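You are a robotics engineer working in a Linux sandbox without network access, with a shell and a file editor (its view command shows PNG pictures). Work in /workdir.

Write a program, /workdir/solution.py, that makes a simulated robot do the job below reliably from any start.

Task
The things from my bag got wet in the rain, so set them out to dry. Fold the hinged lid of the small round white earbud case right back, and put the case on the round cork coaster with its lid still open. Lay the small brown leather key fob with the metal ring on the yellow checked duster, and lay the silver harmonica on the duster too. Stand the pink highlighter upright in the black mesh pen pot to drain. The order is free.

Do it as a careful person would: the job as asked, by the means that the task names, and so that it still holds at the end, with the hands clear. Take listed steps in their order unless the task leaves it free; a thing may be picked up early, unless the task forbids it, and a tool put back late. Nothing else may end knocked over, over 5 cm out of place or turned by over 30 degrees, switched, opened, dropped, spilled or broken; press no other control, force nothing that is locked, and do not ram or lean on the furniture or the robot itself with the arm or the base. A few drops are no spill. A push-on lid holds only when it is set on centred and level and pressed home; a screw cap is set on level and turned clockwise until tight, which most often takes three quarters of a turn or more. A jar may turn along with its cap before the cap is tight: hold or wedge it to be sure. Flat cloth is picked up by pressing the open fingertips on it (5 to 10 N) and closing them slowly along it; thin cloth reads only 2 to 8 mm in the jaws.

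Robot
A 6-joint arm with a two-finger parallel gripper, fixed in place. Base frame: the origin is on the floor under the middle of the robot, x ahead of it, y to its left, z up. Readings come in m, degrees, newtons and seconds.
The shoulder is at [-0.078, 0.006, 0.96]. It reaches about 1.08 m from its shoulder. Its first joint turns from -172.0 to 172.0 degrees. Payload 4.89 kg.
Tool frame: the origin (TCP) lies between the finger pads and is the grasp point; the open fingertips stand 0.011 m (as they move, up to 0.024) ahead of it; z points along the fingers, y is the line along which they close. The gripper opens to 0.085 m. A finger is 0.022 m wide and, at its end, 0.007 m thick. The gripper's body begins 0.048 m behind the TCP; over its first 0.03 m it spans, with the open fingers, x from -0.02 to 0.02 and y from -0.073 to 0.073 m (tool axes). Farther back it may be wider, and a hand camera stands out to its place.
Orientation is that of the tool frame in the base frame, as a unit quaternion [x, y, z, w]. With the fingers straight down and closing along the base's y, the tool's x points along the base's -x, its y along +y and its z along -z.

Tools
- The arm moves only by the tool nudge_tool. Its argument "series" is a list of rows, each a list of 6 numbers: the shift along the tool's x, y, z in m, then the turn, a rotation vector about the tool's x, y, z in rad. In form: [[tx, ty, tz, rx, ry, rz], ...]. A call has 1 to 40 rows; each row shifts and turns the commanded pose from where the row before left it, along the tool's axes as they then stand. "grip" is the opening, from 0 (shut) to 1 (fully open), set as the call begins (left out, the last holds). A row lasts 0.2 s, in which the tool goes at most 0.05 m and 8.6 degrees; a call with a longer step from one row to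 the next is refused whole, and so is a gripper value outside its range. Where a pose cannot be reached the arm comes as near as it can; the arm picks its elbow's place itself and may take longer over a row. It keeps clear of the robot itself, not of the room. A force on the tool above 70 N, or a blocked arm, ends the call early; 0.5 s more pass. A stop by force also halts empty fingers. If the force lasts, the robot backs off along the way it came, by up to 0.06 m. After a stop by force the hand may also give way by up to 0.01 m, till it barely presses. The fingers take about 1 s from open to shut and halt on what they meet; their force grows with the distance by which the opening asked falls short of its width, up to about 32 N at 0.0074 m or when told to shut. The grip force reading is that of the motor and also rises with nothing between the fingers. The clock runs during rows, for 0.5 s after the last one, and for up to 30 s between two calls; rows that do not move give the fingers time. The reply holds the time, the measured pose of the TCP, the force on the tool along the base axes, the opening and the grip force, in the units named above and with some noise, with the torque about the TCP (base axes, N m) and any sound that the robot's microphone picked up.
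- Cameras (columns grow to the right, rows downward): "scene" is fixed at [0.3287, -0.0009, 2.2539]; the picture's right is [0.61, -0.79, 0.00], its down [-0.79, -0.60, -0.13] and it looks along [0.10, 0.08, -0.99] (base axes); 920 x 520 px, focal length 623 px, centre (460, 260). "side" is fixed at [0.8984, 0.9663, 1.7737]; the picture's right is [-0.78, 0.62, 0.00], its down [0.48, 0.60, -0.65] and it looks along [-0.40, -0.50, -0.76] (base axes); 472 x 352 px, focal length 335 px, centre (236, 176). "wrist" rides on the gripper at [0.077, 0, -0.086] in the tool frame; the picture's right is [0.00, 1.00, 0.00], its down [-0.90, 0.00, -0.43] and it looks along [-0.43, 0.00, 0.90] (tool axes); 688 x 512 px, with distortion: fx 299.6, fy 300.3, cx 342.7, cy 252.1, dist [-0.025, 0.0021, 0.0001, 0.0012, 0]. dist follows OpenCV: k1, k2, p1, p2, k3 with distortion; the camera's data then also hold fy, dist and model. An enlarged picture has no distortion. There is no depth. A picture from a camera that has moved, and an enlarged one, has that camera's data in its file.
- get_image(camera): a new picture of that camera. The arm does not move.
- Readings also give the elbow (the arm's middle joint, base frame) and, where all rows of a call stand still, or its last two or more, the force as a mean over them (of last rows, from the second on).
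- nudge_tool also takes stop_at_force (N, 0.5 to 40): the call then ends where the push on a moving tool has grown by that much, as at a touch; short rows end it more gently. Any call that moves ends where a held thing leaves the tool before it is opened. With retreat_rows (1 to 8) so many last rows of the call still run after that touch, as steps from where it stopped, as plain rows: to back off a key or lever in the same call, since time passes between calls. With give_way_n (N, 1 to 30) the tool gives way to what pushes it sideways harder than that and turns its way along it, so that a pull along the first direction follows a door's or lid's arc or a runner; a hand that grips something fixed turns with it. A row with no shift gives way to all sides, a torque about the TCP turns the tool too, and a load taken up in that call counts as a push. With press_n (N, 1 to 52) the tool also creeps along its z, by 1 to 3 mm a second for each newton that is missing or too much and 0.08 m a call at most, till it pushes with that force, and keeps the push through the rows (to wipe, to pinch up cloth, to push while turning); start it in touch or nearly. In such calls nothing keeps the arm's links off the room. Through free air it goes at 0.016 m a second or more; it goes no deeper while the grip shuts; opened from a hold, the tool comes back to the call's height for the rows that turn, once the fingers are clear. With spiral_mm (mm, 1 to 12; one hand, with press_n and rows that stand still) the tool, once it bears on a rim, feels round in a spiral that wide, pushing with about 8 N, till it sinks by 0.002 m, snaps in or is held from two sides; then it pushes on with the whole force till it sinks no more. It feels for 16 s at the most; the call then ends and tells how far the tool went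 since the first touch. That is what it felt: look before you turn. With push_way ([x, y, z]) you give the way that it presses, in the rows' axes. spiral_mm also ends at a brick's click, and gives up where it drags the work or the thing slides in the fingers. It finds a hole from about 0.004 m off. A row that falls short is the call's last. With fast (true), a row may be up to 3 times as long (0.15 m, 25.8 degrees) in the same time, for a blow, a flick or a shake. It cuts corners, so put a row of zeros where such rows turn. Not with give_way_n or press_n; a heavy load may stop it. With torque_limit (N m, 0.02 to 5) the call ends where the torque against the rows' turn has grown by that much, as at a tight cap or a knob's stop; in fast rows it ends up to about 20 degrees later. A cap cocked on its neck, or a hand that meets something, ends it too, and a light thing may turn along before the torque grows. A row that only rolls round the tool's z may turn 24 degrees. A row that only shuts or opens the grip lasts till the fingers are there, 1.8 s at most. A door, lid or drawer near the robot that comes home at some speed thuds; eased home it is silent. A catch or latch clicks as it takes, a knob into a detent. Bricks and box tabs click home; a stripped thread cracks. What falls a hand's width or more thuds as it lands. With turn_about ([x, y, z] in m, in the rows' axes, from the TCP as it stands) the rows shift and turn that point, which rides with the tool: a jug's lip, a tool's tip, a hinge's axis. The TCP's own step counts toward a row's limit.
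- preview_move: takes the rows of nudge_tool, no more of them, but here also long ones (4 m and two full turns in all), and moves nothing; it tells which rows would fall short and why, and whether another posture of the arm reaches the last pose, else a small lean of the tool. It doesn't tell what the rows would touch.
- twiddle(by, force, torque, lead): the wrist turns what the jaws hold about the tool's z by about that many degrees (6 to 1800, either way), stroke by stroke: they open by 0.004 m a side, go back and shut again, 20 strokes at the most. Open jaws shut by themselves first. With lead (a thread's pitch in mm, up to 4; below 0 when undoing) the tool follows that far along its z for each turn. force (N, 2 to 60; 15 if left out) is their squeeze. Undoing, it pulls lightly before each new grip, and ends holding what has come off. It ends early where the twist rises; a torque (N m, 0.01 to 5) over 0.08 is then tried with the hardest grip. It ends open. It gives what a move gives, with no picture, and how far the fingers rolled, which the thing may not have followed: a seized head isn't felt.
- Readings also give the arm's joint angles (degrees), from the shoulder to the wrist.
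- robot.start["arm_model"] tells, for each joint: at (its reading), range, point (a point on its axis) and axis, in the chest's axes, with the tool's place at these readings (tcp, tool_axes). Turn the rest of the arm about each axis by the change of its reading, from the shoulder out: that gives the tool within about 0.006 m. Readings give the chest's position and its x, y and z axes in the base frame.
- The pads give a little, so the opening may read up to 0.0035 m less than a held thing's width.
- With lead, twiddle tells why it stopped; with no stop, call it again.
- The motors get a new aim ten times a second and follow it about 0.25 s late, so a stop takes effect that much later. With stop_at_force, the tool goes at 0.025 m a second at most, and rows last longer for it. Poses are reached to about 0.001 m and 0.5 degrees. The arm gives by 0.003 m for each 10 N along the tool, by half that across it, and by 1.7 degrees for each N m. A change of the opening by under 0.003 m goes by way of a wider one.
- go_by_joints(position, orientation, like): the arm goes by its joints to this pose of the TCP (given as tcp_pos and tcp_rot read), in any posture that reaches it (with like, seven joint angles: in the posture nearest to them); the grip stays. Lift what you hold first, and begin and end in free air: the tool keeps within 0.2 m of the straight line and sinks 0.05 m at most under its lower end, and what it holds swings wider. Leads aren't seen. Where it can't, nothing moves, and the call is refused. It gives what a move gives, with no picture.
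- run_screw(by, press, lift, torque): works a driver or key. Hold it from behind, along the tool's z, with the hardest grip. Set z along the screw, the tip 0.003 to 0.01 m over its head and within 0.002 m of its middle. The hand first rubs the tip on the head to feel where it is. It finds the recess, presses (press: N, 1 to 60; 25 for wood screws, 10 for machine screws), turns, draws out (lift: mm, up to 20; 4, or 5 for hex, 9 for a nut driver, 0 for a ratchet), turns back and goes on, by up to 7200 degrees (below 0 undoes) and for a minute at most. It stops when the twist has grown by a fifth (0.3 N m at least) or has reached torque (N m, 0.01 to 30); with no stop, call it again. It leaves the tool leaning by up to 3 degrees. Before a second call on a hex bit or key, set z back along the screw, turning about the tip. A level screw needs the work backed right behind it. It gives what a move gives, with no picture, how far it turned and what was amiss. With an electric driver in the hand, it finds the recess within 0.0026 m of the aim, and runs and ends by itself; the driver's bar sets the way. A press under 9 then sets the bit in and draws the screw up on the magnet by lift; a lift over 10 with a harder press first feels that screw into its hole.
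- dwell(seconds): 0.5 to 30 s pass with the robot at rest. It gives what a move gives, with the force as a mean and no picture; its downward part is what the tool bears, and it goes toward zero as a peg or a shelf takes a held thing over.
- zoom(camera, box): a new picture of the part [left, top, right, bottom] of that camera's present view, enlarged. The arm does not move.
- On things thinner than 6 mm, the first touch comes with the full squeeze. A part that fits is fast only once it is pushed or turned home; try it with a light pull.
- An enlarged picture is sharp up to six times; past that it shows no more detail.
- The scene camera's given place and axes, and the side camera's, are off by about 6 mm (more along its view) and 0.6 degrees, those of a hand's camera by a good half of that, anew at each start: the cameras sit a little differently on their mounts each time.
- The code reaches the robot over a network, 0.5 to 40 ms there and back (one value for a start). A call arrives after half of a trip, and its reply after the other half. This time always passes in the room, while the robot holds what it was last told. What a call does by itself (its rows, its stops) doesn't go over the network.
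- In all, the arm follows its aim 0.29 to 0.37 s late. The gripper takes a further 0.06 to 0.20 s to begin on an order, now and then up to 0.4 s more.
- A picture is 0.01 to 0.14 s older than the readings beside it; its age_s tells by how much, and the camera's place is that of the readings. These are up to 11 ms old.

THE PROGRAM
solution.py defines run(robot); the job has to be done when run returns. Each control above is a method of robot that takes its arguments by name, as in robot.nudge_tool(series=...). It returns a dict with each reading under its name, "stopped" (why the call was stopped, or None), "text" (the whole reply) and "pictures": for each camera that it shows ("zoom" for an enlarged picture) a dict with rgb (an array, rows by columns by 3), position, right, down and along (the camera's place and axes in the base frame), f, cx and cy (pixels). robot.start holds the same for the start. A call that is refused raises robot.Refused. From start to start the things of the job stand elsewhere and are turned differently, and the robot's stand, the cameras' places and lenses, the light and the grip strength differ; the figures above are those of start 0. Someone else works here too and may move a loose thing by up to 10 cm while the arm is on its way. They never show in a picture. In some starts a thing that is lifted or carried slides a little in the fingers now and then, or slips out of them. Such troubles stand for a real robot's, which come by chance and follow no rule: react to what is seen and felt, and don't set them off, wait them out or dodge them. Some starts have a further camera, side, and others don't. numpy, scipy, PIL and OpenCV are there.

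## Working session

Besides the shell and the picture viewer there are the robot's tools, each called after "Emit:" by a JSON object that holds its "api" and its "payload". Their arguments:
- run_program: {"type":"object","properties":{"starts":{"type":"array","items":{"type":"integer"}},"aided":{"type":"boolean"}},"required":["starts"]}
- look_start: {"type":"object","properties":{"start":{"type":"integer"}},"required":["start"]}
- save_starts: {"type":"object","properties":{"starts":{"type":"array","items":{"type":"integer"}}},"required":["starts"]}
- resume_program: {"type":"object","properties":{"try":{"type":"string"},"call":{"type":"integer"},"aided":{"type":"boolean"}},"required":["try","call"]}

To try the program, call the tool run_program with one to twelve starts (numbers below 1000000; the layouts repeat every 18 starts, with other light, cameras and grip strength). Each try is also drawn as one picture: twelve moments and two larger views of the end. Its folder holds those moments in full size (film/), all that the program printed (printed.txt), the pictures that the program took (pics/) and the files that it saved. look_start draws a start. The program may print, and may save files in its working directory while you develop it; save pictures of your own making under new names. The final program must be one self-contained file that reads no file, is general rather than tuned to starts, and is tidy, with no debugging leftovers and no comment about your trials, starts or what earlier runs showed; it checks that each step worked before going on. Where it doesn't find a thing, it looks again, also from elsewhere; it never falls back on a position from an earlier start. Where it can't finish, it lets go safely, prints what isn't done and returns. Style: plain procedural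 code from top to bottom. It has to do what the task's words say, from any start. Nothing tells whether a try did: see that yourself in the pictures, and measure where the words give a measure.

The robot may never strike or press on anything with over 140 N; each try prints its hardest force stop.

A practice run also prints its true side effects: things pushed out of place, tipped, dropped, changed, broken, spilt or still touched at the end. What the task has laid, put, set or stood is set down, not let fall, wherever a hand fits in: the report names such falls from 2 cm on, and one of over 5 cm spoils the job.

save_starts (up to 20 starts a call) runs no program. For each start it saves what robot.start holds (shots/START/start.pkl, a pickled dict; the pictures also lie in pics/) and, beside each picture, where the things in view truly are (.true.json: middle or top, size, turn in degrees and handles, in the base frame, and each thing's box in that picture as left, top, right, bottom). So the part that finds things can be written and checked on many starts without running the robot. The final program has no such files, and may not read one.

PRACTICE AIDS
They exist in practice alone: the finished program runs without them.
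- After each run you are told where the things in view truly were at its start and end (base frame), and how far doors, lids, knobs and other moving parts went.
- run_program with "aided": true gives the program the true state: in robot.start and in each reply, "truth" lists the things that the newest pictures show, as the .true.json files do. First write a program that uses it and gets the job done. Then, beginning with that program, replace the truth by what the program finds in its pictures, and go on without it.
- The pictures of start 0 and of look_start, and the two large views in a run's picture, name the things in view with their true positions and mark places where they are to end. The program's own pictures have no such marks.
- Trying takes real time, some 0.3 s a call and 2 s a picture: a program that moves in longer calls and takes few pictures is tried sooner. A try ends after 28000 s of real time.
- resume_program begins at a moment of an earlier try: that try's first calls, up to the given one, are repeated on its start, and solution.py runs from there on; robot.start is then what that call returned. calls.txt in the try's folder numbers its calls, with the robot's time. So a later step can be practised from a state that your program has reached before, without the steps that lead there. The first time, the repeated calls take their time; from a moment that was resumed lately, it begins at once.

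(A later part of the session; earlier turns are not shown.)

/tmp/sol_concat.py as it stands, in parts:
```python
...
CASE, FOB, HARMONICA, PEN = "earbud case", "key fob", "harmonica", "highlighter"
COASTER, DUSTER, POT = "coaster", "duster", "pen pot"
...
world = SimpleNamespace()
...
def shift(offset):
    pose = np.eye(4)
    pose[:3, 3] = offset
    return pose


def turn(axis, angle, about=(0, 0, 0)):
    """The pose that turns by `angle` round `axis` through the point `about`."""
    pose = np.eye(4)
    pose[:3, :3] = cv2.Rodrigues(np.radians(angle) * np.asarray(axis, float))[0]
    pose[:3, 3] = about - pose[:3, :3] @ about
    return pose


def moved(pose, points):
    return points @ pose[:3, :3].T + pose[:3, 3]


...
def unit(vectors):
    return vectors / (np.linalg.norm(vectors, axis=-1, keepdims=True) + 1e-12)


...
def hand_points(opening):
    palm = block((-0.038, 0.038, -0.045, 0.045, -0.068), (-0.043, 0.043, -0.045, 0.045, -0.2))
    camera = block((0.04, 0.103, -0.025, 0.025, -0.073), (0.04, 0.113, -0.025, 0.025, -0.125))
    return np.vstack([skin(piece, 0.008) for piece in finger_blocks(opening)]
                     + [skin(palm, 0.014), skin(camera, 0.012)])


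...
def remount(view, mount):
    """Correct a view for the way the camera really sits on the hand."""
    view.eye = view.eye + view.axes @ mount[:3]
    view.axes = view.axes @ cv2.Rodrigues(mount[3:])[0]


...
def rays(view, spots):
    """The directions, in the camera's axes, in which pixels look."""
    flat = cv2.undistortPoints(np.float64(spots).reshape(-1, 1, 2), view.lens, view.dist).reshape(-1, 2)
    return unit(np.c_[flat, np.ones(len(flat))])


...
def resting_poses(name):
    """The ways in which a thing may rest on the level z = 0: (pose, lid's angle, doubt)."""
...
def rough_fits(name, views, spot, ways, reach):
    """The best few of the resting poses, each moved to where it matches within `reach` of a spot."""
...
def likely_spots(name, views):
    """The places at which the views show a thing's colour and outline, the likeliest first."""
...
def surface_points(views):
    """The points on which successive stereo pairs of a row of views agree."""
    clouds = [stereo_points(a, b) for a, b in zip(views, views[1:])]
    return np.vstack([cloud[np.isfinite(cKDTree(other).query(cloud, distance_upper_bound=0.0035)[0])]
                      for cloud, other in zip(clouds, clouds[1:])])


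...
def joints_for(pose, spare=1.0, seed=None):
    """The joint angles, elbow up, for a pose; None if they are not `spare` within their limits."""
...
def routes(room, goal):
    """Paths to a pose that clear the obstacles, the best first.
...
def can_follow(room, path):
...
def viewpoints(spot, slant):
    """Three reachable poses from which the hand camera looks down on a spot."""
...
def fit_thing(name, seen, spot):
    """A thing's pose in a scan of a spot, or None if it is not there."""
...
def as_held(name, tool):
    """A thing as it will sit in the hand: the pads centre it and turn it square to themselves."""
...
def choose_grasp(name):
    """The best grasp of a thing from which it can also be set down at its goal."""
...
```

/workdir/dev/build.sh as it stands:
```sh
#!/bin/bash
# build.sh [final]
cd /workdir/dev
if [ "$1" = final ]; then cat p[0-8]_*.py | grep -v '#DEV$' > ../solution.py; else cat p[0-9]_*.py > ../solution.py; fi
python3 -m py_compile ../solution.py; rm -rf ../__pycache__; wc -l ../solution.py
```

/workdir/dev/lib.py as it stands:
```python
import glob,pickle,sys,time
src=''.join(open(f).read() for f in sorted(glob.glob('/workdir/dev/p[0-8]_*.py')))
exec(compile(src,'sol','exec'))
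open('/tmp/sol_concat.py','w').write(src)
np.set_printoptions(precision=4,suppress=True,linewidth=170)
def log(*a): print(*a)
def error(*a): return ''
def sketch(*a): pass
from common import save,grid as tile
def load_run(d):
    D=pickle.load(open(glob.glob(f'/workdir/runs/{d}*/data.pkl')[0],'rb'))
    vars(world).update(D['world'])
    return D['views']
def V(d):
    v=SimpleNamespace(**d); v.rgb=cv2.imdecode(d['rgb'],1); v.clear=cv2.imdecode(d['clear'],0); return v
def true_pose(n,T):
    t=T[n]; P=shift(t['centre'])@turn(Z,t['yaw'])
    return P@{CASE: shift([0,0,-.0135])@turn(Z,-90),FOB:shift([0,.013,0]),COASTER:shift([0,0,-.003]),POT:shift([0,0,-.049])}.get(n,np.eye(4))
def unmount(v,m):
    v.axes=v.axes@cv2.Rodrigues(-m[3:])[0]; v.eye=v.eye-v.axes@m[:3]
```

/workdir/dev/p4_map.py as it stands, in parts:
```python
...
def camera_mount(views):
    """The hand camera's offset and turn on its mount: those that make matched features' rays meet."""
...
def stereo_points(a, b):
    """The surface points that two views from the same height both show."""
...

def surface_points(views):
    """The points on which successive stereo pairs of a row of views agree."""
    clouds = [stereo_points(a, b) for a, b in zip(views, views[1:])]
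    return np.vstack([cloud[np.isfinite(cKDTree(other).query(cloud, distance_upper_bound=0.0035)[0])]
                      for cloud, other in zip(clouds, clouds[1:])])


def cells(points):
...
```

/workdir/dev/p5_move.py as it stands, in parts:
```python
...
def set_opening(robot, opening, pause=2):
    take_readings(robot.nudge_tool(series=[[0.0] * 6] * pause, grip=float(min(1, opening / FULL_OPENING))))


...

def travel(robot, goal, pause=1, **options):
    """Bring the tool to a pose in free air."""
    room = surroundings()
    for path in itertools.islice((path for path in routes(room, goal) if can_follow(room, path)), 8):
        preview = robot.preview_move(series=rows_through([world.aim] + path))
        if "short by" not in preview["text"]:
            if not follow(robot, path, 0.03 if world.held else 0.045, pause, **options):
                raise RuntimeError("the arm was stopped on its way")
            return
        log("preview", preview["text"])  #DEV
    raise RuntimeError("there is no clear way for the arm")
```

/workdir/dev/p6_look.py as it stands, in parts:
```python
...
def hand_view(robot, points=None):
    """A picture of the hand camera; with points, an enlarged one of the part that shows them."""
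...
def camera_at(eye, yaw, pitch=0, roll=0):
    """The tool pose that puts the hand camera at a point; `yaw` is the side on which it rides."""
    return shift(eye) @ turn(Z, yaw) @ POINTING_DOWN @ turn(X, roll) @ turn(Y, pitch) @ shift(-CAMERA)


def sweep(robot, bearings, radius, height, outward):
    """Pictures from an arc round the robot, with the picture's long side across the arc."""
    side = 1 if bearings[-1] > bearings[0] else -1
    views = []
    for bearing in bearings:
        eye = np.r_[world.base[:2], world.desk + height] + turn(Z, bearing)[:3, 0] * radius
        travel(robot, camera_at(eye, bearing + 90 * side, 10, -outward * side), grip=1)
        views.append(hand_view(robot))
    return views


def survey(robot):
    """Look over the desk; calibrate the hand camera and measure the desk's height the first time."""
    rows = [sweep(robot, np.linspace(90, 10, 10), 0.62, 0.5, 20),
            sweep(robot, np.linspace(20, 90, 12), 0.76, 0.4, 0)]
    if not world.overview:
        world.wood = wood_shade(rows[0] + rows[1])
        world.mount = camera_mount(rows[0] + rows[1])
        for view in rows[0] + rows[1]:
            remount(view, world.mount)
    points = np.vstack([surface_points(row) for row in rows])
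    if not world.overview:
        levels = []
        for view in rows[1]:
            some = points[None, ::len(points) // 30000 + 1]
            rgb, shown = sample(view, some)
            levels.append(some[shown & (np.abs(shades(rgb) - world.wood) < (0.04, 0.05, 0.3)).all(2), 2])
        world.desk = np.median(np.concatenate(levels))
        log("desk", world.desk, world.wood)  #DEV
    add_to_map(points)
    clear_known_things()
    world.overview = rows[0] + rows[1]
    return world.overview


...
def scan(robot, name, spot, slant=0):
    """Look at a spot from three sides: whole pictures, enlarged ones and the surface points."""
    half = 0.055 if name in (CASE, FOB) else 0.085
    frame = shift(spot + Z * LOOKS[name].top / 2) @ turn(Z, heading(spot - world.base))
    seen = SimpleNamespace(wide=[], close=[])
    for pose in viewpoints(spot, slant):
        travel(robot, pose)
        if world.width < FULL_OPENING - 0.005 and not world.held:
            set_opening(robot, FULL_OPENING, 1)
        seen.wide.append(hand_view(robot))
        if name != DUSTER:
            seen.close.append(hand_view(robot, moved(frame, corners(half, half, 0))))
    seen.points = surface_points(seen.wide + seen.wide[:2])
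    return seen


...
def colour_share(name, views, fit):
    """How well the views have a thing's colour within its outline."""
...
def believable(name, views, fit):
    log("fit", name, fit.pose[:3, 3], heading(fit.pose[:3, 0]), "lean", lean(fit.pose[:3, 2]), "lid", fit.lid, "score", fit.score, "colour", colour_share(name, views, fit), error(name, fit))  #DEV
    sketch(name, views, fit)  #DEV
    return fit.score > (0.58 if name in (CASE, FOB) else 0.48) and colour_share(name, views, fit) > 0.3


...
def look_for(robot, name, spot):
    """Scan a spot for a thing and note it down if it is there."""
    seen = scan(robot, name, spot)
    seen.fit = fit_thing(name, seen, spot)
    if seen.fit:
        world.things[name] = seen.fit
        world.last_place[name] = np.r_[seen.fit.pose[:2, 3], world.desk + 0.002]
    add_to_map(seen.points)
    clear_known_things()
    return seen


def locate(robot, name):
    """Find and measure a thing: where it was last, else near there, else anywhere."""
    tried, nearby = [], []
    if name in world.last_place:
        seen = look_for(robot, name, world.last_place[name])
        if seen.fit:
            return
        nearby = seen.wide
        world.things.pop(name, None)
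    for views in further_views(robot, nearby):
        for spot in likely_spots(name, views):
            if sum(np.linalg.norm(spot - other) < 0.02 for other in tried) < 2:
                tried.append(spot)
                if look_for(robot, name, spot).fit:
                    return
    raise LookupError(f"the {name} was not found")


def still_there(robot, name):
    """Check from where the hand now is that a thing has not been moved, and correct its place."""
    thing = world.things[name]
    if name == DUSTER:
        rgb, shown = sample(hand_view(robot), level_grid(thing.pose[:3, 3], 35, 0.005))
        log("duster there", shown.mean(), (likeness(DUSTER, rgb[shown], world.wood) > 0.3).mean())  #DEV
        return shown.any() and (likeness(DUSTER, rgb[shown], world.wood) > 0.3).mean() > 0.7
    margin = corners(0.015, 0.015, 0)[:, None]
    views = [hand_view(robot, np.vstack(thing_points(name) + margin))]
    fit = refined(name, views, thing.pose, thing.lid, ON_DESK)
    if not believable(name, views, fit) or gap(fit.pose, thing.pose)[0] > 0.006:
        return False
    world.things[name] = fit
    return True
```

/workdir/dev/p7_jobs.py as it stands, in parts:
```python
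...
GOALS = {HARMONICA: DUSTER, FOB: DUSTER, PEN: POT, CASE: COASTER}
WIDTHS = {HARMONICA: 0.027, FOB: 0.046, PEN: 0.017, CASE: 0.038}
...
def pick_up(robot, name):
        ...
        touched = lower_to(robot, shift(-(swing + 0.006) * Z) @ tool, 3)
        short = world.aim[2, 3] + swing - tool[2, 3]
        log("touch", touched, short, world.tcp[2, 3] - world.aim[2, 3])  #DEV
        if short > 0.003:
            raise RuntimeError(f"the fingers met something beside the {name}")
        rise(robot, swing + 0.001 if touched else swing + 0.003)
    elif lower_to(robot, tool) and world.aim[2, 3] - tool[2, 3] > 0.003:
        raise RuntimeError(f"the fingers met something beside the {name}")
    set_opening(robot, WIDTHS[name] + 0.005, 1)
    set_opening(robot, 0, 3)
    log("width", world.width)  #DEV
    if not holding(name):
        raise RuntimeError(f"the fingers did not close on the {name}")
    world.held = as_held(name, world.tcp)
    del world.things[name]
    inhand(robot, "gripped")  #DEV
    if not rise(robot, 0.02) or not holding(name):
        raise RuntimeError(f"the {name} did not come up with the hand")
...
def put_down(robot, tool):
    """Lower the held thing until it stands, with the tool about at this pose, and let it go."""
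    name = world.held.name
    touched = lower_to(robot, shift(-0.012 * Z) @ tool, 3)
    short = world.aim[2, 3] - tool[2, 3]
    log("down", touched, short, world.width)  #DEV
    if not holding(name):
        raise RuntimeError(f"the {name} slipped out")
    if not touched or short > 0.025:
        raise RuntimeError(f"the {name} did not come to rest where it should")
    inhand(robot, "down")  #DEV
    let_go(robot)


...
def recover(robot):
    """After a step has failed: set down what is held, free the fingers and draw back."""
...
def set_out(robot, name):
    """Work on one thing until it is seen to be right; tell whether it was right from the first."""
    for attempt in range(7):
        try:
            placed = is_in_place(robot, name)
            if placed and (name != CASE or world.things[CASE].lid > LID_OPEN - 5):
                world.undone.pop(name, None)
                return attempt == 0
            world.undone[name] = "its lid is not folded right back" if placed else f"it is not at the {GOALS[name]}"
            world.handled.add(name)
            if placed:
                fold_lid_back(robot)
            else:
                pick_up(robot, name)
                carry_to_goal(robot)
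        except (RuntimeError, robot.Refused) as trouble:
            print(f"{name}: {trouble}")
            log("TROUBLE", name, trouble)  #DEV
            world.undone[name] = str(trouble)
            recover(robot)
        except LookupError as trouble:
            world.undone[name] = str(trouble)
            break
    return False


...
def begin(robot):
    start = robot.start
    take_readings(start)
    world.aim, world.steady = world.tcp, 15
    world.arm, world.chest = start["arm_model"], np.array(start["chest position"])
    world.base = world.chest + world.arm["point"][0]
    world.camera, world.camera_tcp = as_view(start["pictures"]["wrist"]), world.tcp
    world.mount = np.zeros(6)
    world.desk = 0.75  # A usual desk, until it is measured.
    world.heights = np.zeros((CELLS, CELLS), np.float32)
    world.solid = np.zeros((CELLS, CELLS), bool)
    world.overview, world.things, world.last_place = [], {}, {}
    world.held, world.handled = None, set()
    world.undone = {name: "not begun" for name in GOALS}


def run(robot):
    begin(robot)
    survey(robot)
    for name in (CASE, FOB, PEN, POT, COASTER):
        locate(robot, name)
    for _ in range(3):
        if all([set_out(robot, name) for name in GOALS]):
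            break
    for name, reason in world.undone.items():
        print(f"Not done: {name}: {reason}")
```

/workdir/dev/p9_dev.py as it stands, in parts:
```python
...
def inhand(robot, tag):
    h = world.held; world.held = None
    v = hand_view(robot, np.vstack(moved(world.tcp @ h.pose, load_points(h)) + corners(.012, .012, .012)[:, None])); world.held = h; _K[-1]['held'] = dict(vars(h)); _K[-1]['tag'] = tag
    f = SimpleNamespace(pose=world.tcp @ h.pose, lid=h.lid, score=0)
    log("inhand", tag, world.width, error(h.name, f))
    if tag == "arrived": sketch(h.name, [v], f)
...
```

View /workdir/view/a.jpg

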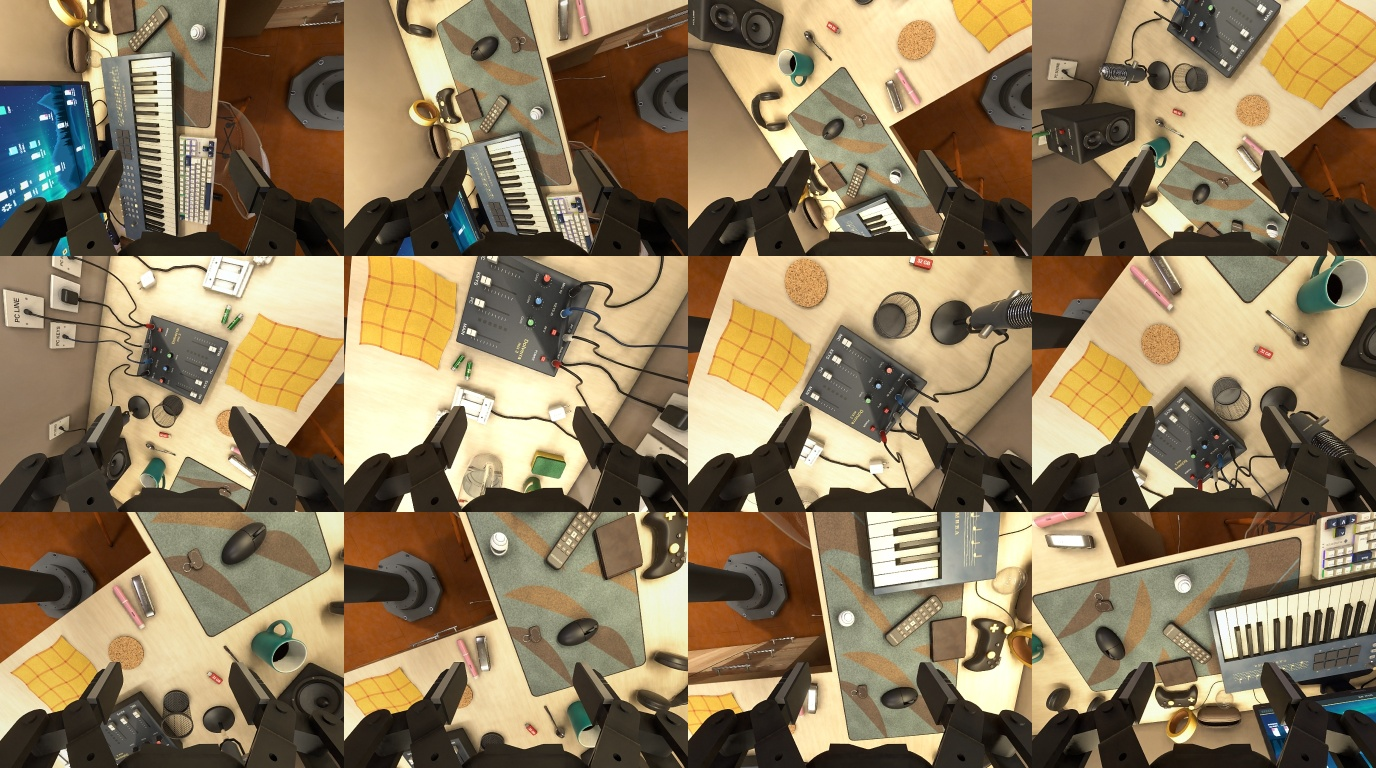

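```bash
cd /workdir/dev; cat > ba.py <<'EOF'
from scipy.sparse import coo_matrix, csgraph
def feature_tracks(views):
    """Features seen in three or more views: for each sighting its feature, its view and its ray."""
    sift = cv2.SIFT_create(1200, contrastThreshold=0.02, enable_precise_upscale=True)
    found = [sift.detectAndCompute(cv2.cvtColor(view.rgb, cv2.COLOR_RGB2GRAY),
                                   cv2.erode(view.clear, np.ones((25, 25)))) for view in views]
    sights = np.vstack([rays(view, [key.pt for key in keys]) for view, (keys, _) in zip(views, found)])
    seen_in = np.repeat(range(len(views)), [len(keys) for keys, _ in found])
    first = np.searchsorted(seen_in, range(len(views)))
    links = []
    for i, j in itertools.combinations(range(len(views)), 2):
        if np.linalg.norm(views[i].eye - views[j].eye) < NEAR:
            links += [(first[i] + best.queryIdx, first[j] + best.trainIdx)
                      for best, second in cv2.BFMatcher().knnMatch(found[i][1], found[j][1], k=2)
                      if best.distance < RATIO * second.distance]
    graph = coo_matrix((np.ones(len(links)), np.transpose(links)), shape=(len(sights), len(sights)))
    feature = csgraph.connected_components(graph, directed=False)[1]
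    often = np.bincount(feature)[feature] >= 3
    return feature[often], seen_in[often], sights[often]

def camera_mount2(views):
    feature, seen_in, sights = feature_tracks(views)
    axes, eyes = np.array([view.axes for view in views]), np.array([view.eye for view in views])
    usual = np.repeat([0.004, 0.006], 3)
    def misses(mount, chosen):
        index = np.unique(feature[chosen], return_inverse=True)[1]
        eye = (eyes + axes @ mount[:3])[seen_in[chosen]]
        way = np.einsum("nij,nj->ni", (axes @ cv2.Rodrigues(mount[3:])[0])[seen_in[chosen]], sights[chosen])
        across = np.eye(3) - way[:, :, None] * way[:, None]
        sums = np.zeros((index.max() + 1, 3, 4))
        np.add.at(sums, index, np.dstack([across, across @ eye[..., None]]))
        points = np.linalg.solve(sums[..., :3] + 1e-9 * np.eye(3), sums[..., 3:])[index, :, 0]
        return 300 * (unit(points - eye) - way)
    mount = np.zeros(6)
    for limit in (12, 3, 1.2):
        wrong = np.linalg.norm(misses(mount, feature >= 0), axis=1) > limit
        chosen = ~np.isin(feature, feature[wrong])
        r = least_squares(lambda guess: np.r_[misses(guess, chosen).ravel(), guess / usual / 4], mount, loss="cauchy", f_scale=limit / 6, x_scale=usual); mount=r.x
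    print(mount*1000, chosen.sum(), len(chosen), np.median(np.linalg.norm(misses(mount,chosen),axis=1)), np.sqrt(np.diag(np.linalg.inv(r.jac.T@r.jac)))*.15*1000)
    return mount
EOF
cat > c2.py <<'EOF'
from lib import *
exec(open('ba.py').read())
D=load_run('006')
W=[(i,d) for i,d in enumerate(D) if d['dist'].any()]
vs=[]
for i,d in W[:80]:
    v=V(d)
    if i>=22: unmount(v,world.mount)
    vs.append(v)
for NEAR,RATIO in ((.25,.6),(.45,.6),(.25,.5)):
  for s in (vs[:22],vs[:22]+vs[22:46],vs[22:46],vs[:22:2]+vs[22:80:2]):
    t=time.time(); camera_mount2(s); print('   ',time.time()-t)
EOF
time python3 c2.py
```

```text
[-4.4022  2.3767 -0.8276 -0.8648 -1.1251 -2.0831] 1912 3334 0.1956172782049893 [0.3462 0.47   1.6558 0.1562 0.1592 0.0874]
    3.0025415420532227
[-3.5738  0.9885  2.8024 -1.5304 -1.3346 -2.028 ] 6910 13053 0.19770809771056672 [0.0321 0.0397 0.0417 0.0718 0.0629 0.0362]
    9.187175512313843
[-4.1907  0.6079  3.0339 -1.4668 -0.8581 -1.5284] 3792 5875 0.18483338744547706 [0.1037 0.0925 0.0698 0.1582 0.1104 0.0854]
    4.207579135894775
[-3.5195  0.8334  3.0818 -1.6581 -1.3967 -2.0142] 7428 13521 0.2050511618349623 [0.043  0.0539 0.0556 0.1002 0.083  0.0444]
    7.498732089996338
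[-4.4255  2.382  -0.9855 -0.9365 -1.1329 -2.0858] 2014 4052 0.19516513588108336 [0.3281 0.445  1.5773 0.1446 0.1486 0.0783]
    3.6420986652374268
[-3.5797  0.9568  2.8157 -1.5806 -1.3086 -2.0435] 6773 14696 0.19639176766479463 [0.0317 0.0401 0.0422 0.0721 0.0621 0.0347]
    13.432989120483398
[-4.1769  0.6327  3.0461 -1.5351 -0.8679 -1.5296] 3788 6273 0.18451493787183773 [0.1011 0.092  0.0698 0.1562 0.1048 0.0839]
    4.720857620239258
[-3.5178  0.8089  3.0875 -1.6914 -1.376  -2.0368] 7274 14824 0.2015726995222299 [0.0393 0.0513 0.0557 0.094  0.0752 0.0399]
    9.858893871307373
[-4.3361  2.5511 -1.0643 -0.6116 -1.3671 -2.227 ] 1215 1800 0.20109499170150488 [0.4129 0.5679 1.9881 0.2123 0.2392 0.1231]
    3.001432418823242
[-3.5658  0.967   2.8638 -1.5272 -1.3505 -2.058 ] 5131 7958 0.1975063072978228 [0.0404 0.0479 0.0506 0.0862 0.0799 0.0451]
    8.588908910751343
[-4.2356  0.6192  3.0493 -1.7041 -0.6836 -1.508 ] 2684 3559 0.18616563932108182 [0.1307 0.1163 0.0861 0.1948 0.1478 0.1045]
    3.47265887260437
[-3.5057  0.7782  3.0787 -1.7568 -1.3801 -2.0564] 6348 9726 0.2057703456790137 [0.0533 0.0646 0.0675 0.1197 0.1025 0.053 ]
    7.367947578430176
real	1m19.413s
user	2m9.946s
sys	0m5.473s
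```

```bash
cd /workdir/dev; cat > c3.py <<'EOF'
from lib import *
D=load_run('006')
vs=[V(d) for d in D[:28]]
for v in vs[:22]: remount(v,world.mount)
world.overview=vs[:22]
def T(n,f):
    t=time.process_time(); r=f(); print(n,round(time.process_time()-t,2)); return r
def log(*a): pass
import lib; lib.log=log
seen=SimpleNamespace(wide=vs[22::2],close=vs[23::2])
seen.points=T('surf',lambda:surface_points(seen.wide+seen.wide[:2]))
sp=T('spots',lambda:likely_spots(CASE,vs[:22]))
T('spots',lambda:likely_spots(PEN,vs[:22]))
T('rough',lambda:rough_fits(CASE,seen.close,sp[0],resting_poses(CASE),.04))
T('fit',lambda:fit_thing(CASE,seen,sp[0]))
T('clear',clear_known_things)
room=T('room',surroundings)
world.held=None
g=viewpoints(sp[0],0)[0]
r=T('routes',lambda:routes(room,g))
T('can',lambda:can_follow(room,r[0]))
for n in (CASE,FOB,HARMONICA): tool=T('grasp'+n,lambda:choose_grasp(n))
T('ik',lambda:[joints_for(g) for _ in range(100)])
world.held=as_held(n,tool)
r=T('routes',lambda:routes(room,g))
EOF
OMP_NUM_THREADS=1 OPENBLAS_NUM_THREADS=1 python3 c3.py; echo; python3 c3.py | tr '\n' ';'; sed -n 1,12p ../runs/006_start34/calls.txt | cut -c1-200
```

```text
surf 1.78
spots 4.25
spots 4.28
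rough 0.88
fit 2.25
clear 0.01
room 0.25
routes 0.03
can 0.02
graspearbud case 5.33
graspkey fob 2.65
graspharmonica 1.4
ik 0.11
routes 0.08

surf 1.91;spots 6.01;spots 5.16;rough 0.93;fit 1.91;clear 0.01;room 0.15;routes 0.02;can 0.01;graspearbud case 4.41;graspkey fob 2.18;graspharmonica 1.09;ik 0.11;routes 0.08;1 0.2 s preview_move
2 6.8 s nudge_tool
3 6.8 s get_image
4 7.0 s preview_move
5 9.0 s nudge_tool
6 9.0 s get_image
7 9.1 s preview_move
8 11.1 s nudge_tool
9 11.1 s get_image
10 11.3 s preview_move
11 13.3 s nudge_tool
12 13.3 s get_image
```

```bash
cd /workdir/dev; cat > ed.py <<'EOF'
def sub(f,a,b,n=1):
    s=open('/workdir/dev/'+f).read()
    assert s.count(a)>=1,(f,a)
    assert n!=1 or s.count(a)==1,(f,a,s.count(a))
    open('/workdir/dev/'+f,'w').write(s.replace(a,b))
def setdef(f,name,text):
    import re
    s=open('/workdir/dev/'+f).read()
    m=re.search(r'^def %s\(.*?(?=\n\n\n|\Z)'%name,s,re.S|re.M); assert m,(f,name)
    t=text.strip('\n')
    s=s[:m.start()]+t+s[m.end():] if t else s[:m.start()]+s[m.end()+3:]
    if not s.endswith('\n'): s+='\n'
    open('/workdir/dev/'+f,'w').write(s)
EOF
python3 - <<'EOF'
from ed import *
setdef('p4_map.py','surface_points','''
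def surface_points(views):
    """The points on which two stereo pairs from a row of views agree."""
    clouds = [stereo_points(a, b) for a, b in zip(views, views[1:])]
    return np.vstack([cloud[np.isfinite(cKDTree(other).query(cloud, distance_upper_bound=0.0035)[0])]
                      for cloud, other in zip(clouds, clouds[1:] + clouds[:1])])
''')
sub('p6_look.py','seen.wide + seen.wide[:2]','seen.wide + seen.wide[:1]')
sub('p5_move.py','def travel(robot, goal, pause=1, **options):','def travel(robot, goal, **options):')
sub('p5_move.py','0.045, pause, **options)','0.045, pause=2, **options)')
sub('p6_look.py','''def survey(robot):''','''def tilted_views(robot):
    """Pictures of the middle of the desk, with the camera tilted in all directions."""
    middle = np.r_[world.base[:2], world.desk] + turn(Z, 50)[:3, 0] * 0.72
    views = []
    for number in range(9):
        yaw, way = 140 + 20 * number, np.radians(100 * number)
        pose = camera_at(middle, yaw, 20 + 28 * np.cos(way), 25 * np.sin(way))
        along = (pose @ np.linalg.inv(world.camera_tcp))[:3, :3] @ world.camera.axes[:, 2]
        pose = shift(np.r_[-0.25 * along[:2], 0.44]) @ pose
        if joints_for(pose) is not None:
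            travel(robot, pose)
            views.append(hand_view(robot))
    return views


def survey(robot):''')
sub('p6_look.py','camera_mount(rows[0] + rows[1])','camera_mount(rows[0] + rows[1] + tilted_views(robot))')
sub('p6_look.py','''and colour_share(name, views, fit) > 0.3''','''and colour_share(name, views, fit) > {CASE: 0.1, POT: 0.38}.get(name, 0.3)''')
sub('p6_look.py','''    if not believable(name, views, fit) or gap''','''    believable(name, views, fit)  #DEV
    if fit.score < 0.48 or gap''')
sub('p6_look.py','''        world.things[name] = seen.fit
''','''        world.things[name] = seen.fit
        world.measured.add(name)
''')
sub('p6_look.py','''    tried, nearby = [], []
''','''    if name in world.measured:
        return
    tried, nearby = [], []
''')
sub('p7_jobs.py','''    world.held, world.handled = None, set()''','''    world.held, world.handled, world.measured = None, set(), set()''')
sub('p7_jobs.py','''            world.handled.add(name)
''','''            world.handled.add(name)
            world.measured.discard(name)
''')
sub('p7_jobs.py','''            world.undone[name] = str(trouble)
            recover(robot)''','''            world.undone[name] = str(trouble)
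            world.measured -= {name, GOALS[name]}
            recover(robot)''')
sub('p7_jobs.py','''    for _ in range(3):
        if all([set_out(robot, name) for name in GOALS]):
            break
''','''    for _ in range(2):
        if all([set_out(robot, name) for name in GOALS]):
            break
        world.measured.clear()
''')
sub('p7_jobs.py','range(7)','range(5)')
sub('p7_jobs.py','''    set_opening(robot, WIDTHS[name] + 0.005, 1)
    set_opening(robot, 0, 3)''','''    log("preclose", still_there(robot, name))  #DEV
    set_opening(robot, WIDTHS[name] + 0.005, 1)
    set_opening(robot, 0, 3)''')
sub('p7_jobs.py','''    inhand(robot, "down")  #DEV
''','''    inhand(robot, "down")  #DEV
    log("prerelease", still_there(robot, GOALS[name]))  #DEV
''')
EOF
cat > c4.py <<'EOF'
from lib import *
D=load_run('006')
middle = np.r_[world.base[:2], world.desk] + turn(Z, 50)[:3, 0] * 0.72
for number in range(9):
        yaw, way = 140 + 20 * number, np.radians(100 * number)
        pose = camera_at(middle, yaw, 20 + 28 * np.cos(way), 25 * np.sin(way))
        R=(pose @ np.linalg.inv(world.camera_tcp))[:3, :3] @ world.camera.axes
        along = R[:, 2]
        pose = shift(np.r_[-0.25 * along[:2], 0.44]) @ pose
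        print(R[2],joints_for(pose),moved(pose,hand_points(.085))[:,2].min()-world.desk)
EOF
python3 c4.py; ./build.sh
```

```text
[-0.0006 -0.3824 -0.924 ] [19.8662 40.4124  0.     48.0801 59.3453 50.008  49.0424] 0.3096880833787753
[-0.4169  0.164  -0.894 ] None 0.31314434011937353
[ 0.1485  0.5215 -0.8403] [ 39.5326  17.3701   0.      76.1099 103.791   87.4823  40.2225] 0.3443863579938954
[ 0.3685 -0.1373 -0.9195] None 0.3010611162052518
[-0.2773 -0.2637 -0.9239] None 0.30030876306932164
[-0.277   0.4359 -0.8563] [ 46.7838  22.6925   0.      68.9858  96.9058 105.2885 -14.1325] 0.33457006776225107
[ 0.3687  0.3104 -0.8763] None 0.3233271706196602
[ 0.1481 -0.3511 -0.9246] None 0.3033733791301899
[-0.417   0.0106 -0.9089] [ 53.8149  21.1418   0.      80.6398 113.8258 122.503  -64.2071] 0.30551420013590536
1415 ../solution.py
```

```bash
cd /workdir/dev; cat > c4.py <<'EOF'
from lib import *
D=load_run('006')
print(world.arm)
for r in (.72,.62):
  middle = np.r_[world.base[:2], world.desk] + turn(Z, 50)[:3, 0] * r
  for number in range(9):
        yaw, way = 140 + 20 * number, np.radians(100 * number)
        pose = camera_at(middle, yaw, 20 + 28 * np.cos(way), 25 * np.sin(way))
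        R=(pose @ np.linalg.inv(world.camera_tcp))[:3, :3] @ world.camera.axes
        along = R[:, 2]
        pose = shift(np.r_[-0.1 * along[:2], 0.44]) @ pose
        print(R[2],joints_for(pose),joints_for(pose,-5),np.linalg.norm(moved(pose,-.3*Z)-world.base))
EOF
python3 c4.py
```

```text
{'at': [21.93, -5.34, 0.0, 93.82, 88.48, 90.0, 21.92], 'range': [[-170.0, 170.0], [-95.0, 112.0], [0.0, 0.0], [2.0, 164.0], [-66.0, 273.0], [-170.0, 170.0], [-175.0, 175.0]], 'point': [[0.06, 0.0, 0.0], [0.0085, 0.128, 0.0], [0.0085, 0.128, 0.0], [0.0207, -0.0083, 0.4232], [0.3842, 0.138, 0.4336], [0.3368, 0.2559, 0.4336], [0.4296, 0.2932, 0.3336]], 'axis': [[0.0, 0.0, 1.0], [-0.3734, 0.9277, 0.0], [0.0, 0.0, 0.0], [-0.3734, 0.9277, 0.0], [0.3734, -0.9277, 0.0], [-0.9277, -0.3734, 0.0], [0.0, 0.0001, -1.0]], 'slides': [False, False, False, False, False, False, False], 'tcp': [0.4296, 0.2932, 0.1915], 'tool_axes': [[-1.0, 0.0, 0.0], [0.0, 1.0, 0.0001], [0.0, 0.0001, -1.0]]}
[-0.0006 -0.3824 -0.924 ] [23.7485 36.884   0.     54.6677 65.3835 48.2074 53.5931] [23.7485 36.884   0.     54.6677 65.3835 48.2074 53.5931] 0.8278407959043474
[-0.4169  0.164  -0.894 ] None None 0.9628201055523701
[ 0.1485  0.5215 -0.8403] [36.5466 27.0216  0.     62.4721 99.6623 86.9513 37.2807] [36.5466 27.0216  0.     62.4721 99.6623 86.9513 37.2807] 0.8240930896505121
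[ 0.3685 -0.1373 -0.9195] None None 0.9391914328357344
[-0.2773 -0.2637 -0.9239] None None 1.0132849878561243
[-0.277   0.4359 -0.8563] [ 45.168   33.7152   0.      52.4351  91.8174 105.135  -15.8   ] [ 45.168   33.7152   0.      52.4351  91.8174 105.135  -15.8   ] 0.8606282187742766
[ 0.3687  0.3104 -0.8763] None None 0.9377873143474214
[ 0.1481 -0.3511 -0.9246] None None 0.9707948593567121
[-0.417   0.0106 -0.9089] [ 51.8505  28.6319   0.      69.9858 111.8733 122.0742 -66.4746] [ 51.8505  28.6319   0.      69.9858 111.8733 122.0742 -66.4746] 0.7964196918217844
[-0.0006 -0.3824 -0.924 ] [19.8098 22.7543  0.     75.7425 69.3074 50.0409 48.9792] [19.8098 22.7543  0.     75.7425 69.3074 50.0409 48.9792] 0.7425027834045766
[-0.4169  0.164  -0.894 ] [35.1386 37.5631  0.     42.4904 51.4133 90.9007 58.6791] [35.1386 37.5631  0.     42.4904 51.4133 90.9007 58.6791] 0.8735205416727562
[ 0.1485  0.5215 -0.8403] [ 34.2632  12.5415   0.      82.2245 104.8059  86.5506  35.0289] [ 34.2632  12.5415   0.      82.2245 104.8059  86.5506  35.0289] 0.7430080550530364
[ 0.3685 -0.1373 -0.9195] [28.5911 37.1382  0.     47.8379 51.6276 67.2838 -4.9937] [28.5911 37.1382  0.     47.8379 51.6276 67.2838 -4.9937] 0.8499078468916236
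[-0.2773 -0.2637 -0.9239] None [ 41.3361  61.8713   0.       2.6035  21.7189 101.0779  11.7842] 0.9198329165211276
[-0.277   0.4359 -0.8563] [ 44.3968  18.4417   0.      75.0208  99.3338 105.0576 -16.594 ] [ 44.3968  18.4417   0.      75.0208  99.3338 105.0576 -16.594 ] 0.7774648448390628
[ 0.3687  0.3104 -0.8763] [ 35.4605  31.4004   0.      51.8908  63.5421  79.158  -47.5916] [ 35.4605  31.4004   0.      51.8908  63.5421  79.158  -47.5916] 0.850332570157124
[ 0.1481 -0.3511 -0.9246] [ 50.4941  45.0022   0.      37.4395  43.7237 118.904  -42.8319] [ 50.4941  45.0022   0.      37.4395  43.7237 118.904  -42.8319] 0.879162331757773
[-0.417   0.0106 -0.9089] [ 52.1635  15.2455   0.      88.8447 117.1547 122.1437 -66.1147] [ 52.1635  15.2455   0.      88.8447 117.1547 122.1437 -66.1147] 0.7140970684388852
```

```bash
cd /workdir/dev; python3 - <<'EOF'
from ed import *
setdef('p6_look.py','tilted_views','''
def tilted_views(robot):
    """Pictures with the hand camera turned and tilted in all directions."""
    views = []
    for number, bearing in enumerate(np.linspace(70, 30, 9)):
        way = np.radians(100 * number)
        travel(robot, camera_at(on_arc(bearing, 0.58, 0.44), bearing + 90 + 22 * number,
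                                12 + 26 * np.cos(way), 25 * np.sin(way)))
        views.append(hand_view(robot))
    return views
''')
sub('p6_look.py','''def sweep(robot''','''def on_arc(bearing, radius, height):
    return np.r_[world.base[:2], world.desk + height] + turn(Z, bearing)[:3, 0] * radius


def sweep(robot''')
sub('p6_look.py','''        eye = np.r_[world.base[:2], world.desk + height] + turn(Z, bearing)[:3, 0] * radius
''','''        eye = on_arc(bearing, radius, height)
''')
EOF
cat > c4.py <<'EOF'
from lib import *
D=load_run('006')
for number, bearing in enumerate(np.linspace(70, 30, 9)):
        way = np.radians(100 * number)
        pose=camera_at(on_arc(bearing, 0.58, 0.44), bearing + 90 + 22 * number, 12 + 26 * np.cos(way), 25 * np.sin(way))
        R=(pose @ np.linalg.inv(world.camera_tcp))[:3, :3] @ world.camera.axes
        print(R[2],joints_for(pose),moved(pose,hand_points(.085))[:,2].min()-world.desk)
EOF
python3 c4.py; ./build.sh
```

```text
[-0.0005 -0.2162 -0.9764] [41.9934 14.3044  0.     85.0604 79.213  57.0811 55.971 ] 0.30937355554311396
[-0.4169  0.2816 -0.8643] [47.868  24.9789  0.     61.3567 62.2661 99.1926 54.4563] 0.32130538150921517
[ 0.1486  0.6081 -0.7799] [ 42.3576  12.2787   0.      83.001  110.2583  88.5417  29.473 ] 0.35293013989526345
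[ 0.3685  0.0082 -0.9296] [36.2568 27.7626  0.     61.4787 64.3841 68.1876 -4.4731] 0.305264334587127
[-0.2773 -0.107  -0.9548] [ 41.0054  34.373    0.      51.6331  54.6959 107.3222   2.5056] 0.30232336053851017
[-0.2769  0.5296 -0.8018] [ 38.2258  15.9944   0.      79.415  109.9273 100.5322 -29.248 ] 0.34256051396971243
[ 0.3688  0.4148 -0.8319] [ 29.0964  24.1324   0.      62.1187  69.2719  76.3317 -54.7732] 0.3324670972901701
[ 0.1482 -0.1873 -0.9711] [ 34.9892  24.5462   0.      69.5087  69.248  118.7834 -60.3797] 0.30369998370313367
[-0.4169  0.1424 -0.8977] [ 28.6786   8.5897   0.      97.1988 129.6573 107.6186 -87.4542] 0.31187266268630875
1415 ../solution.py
```

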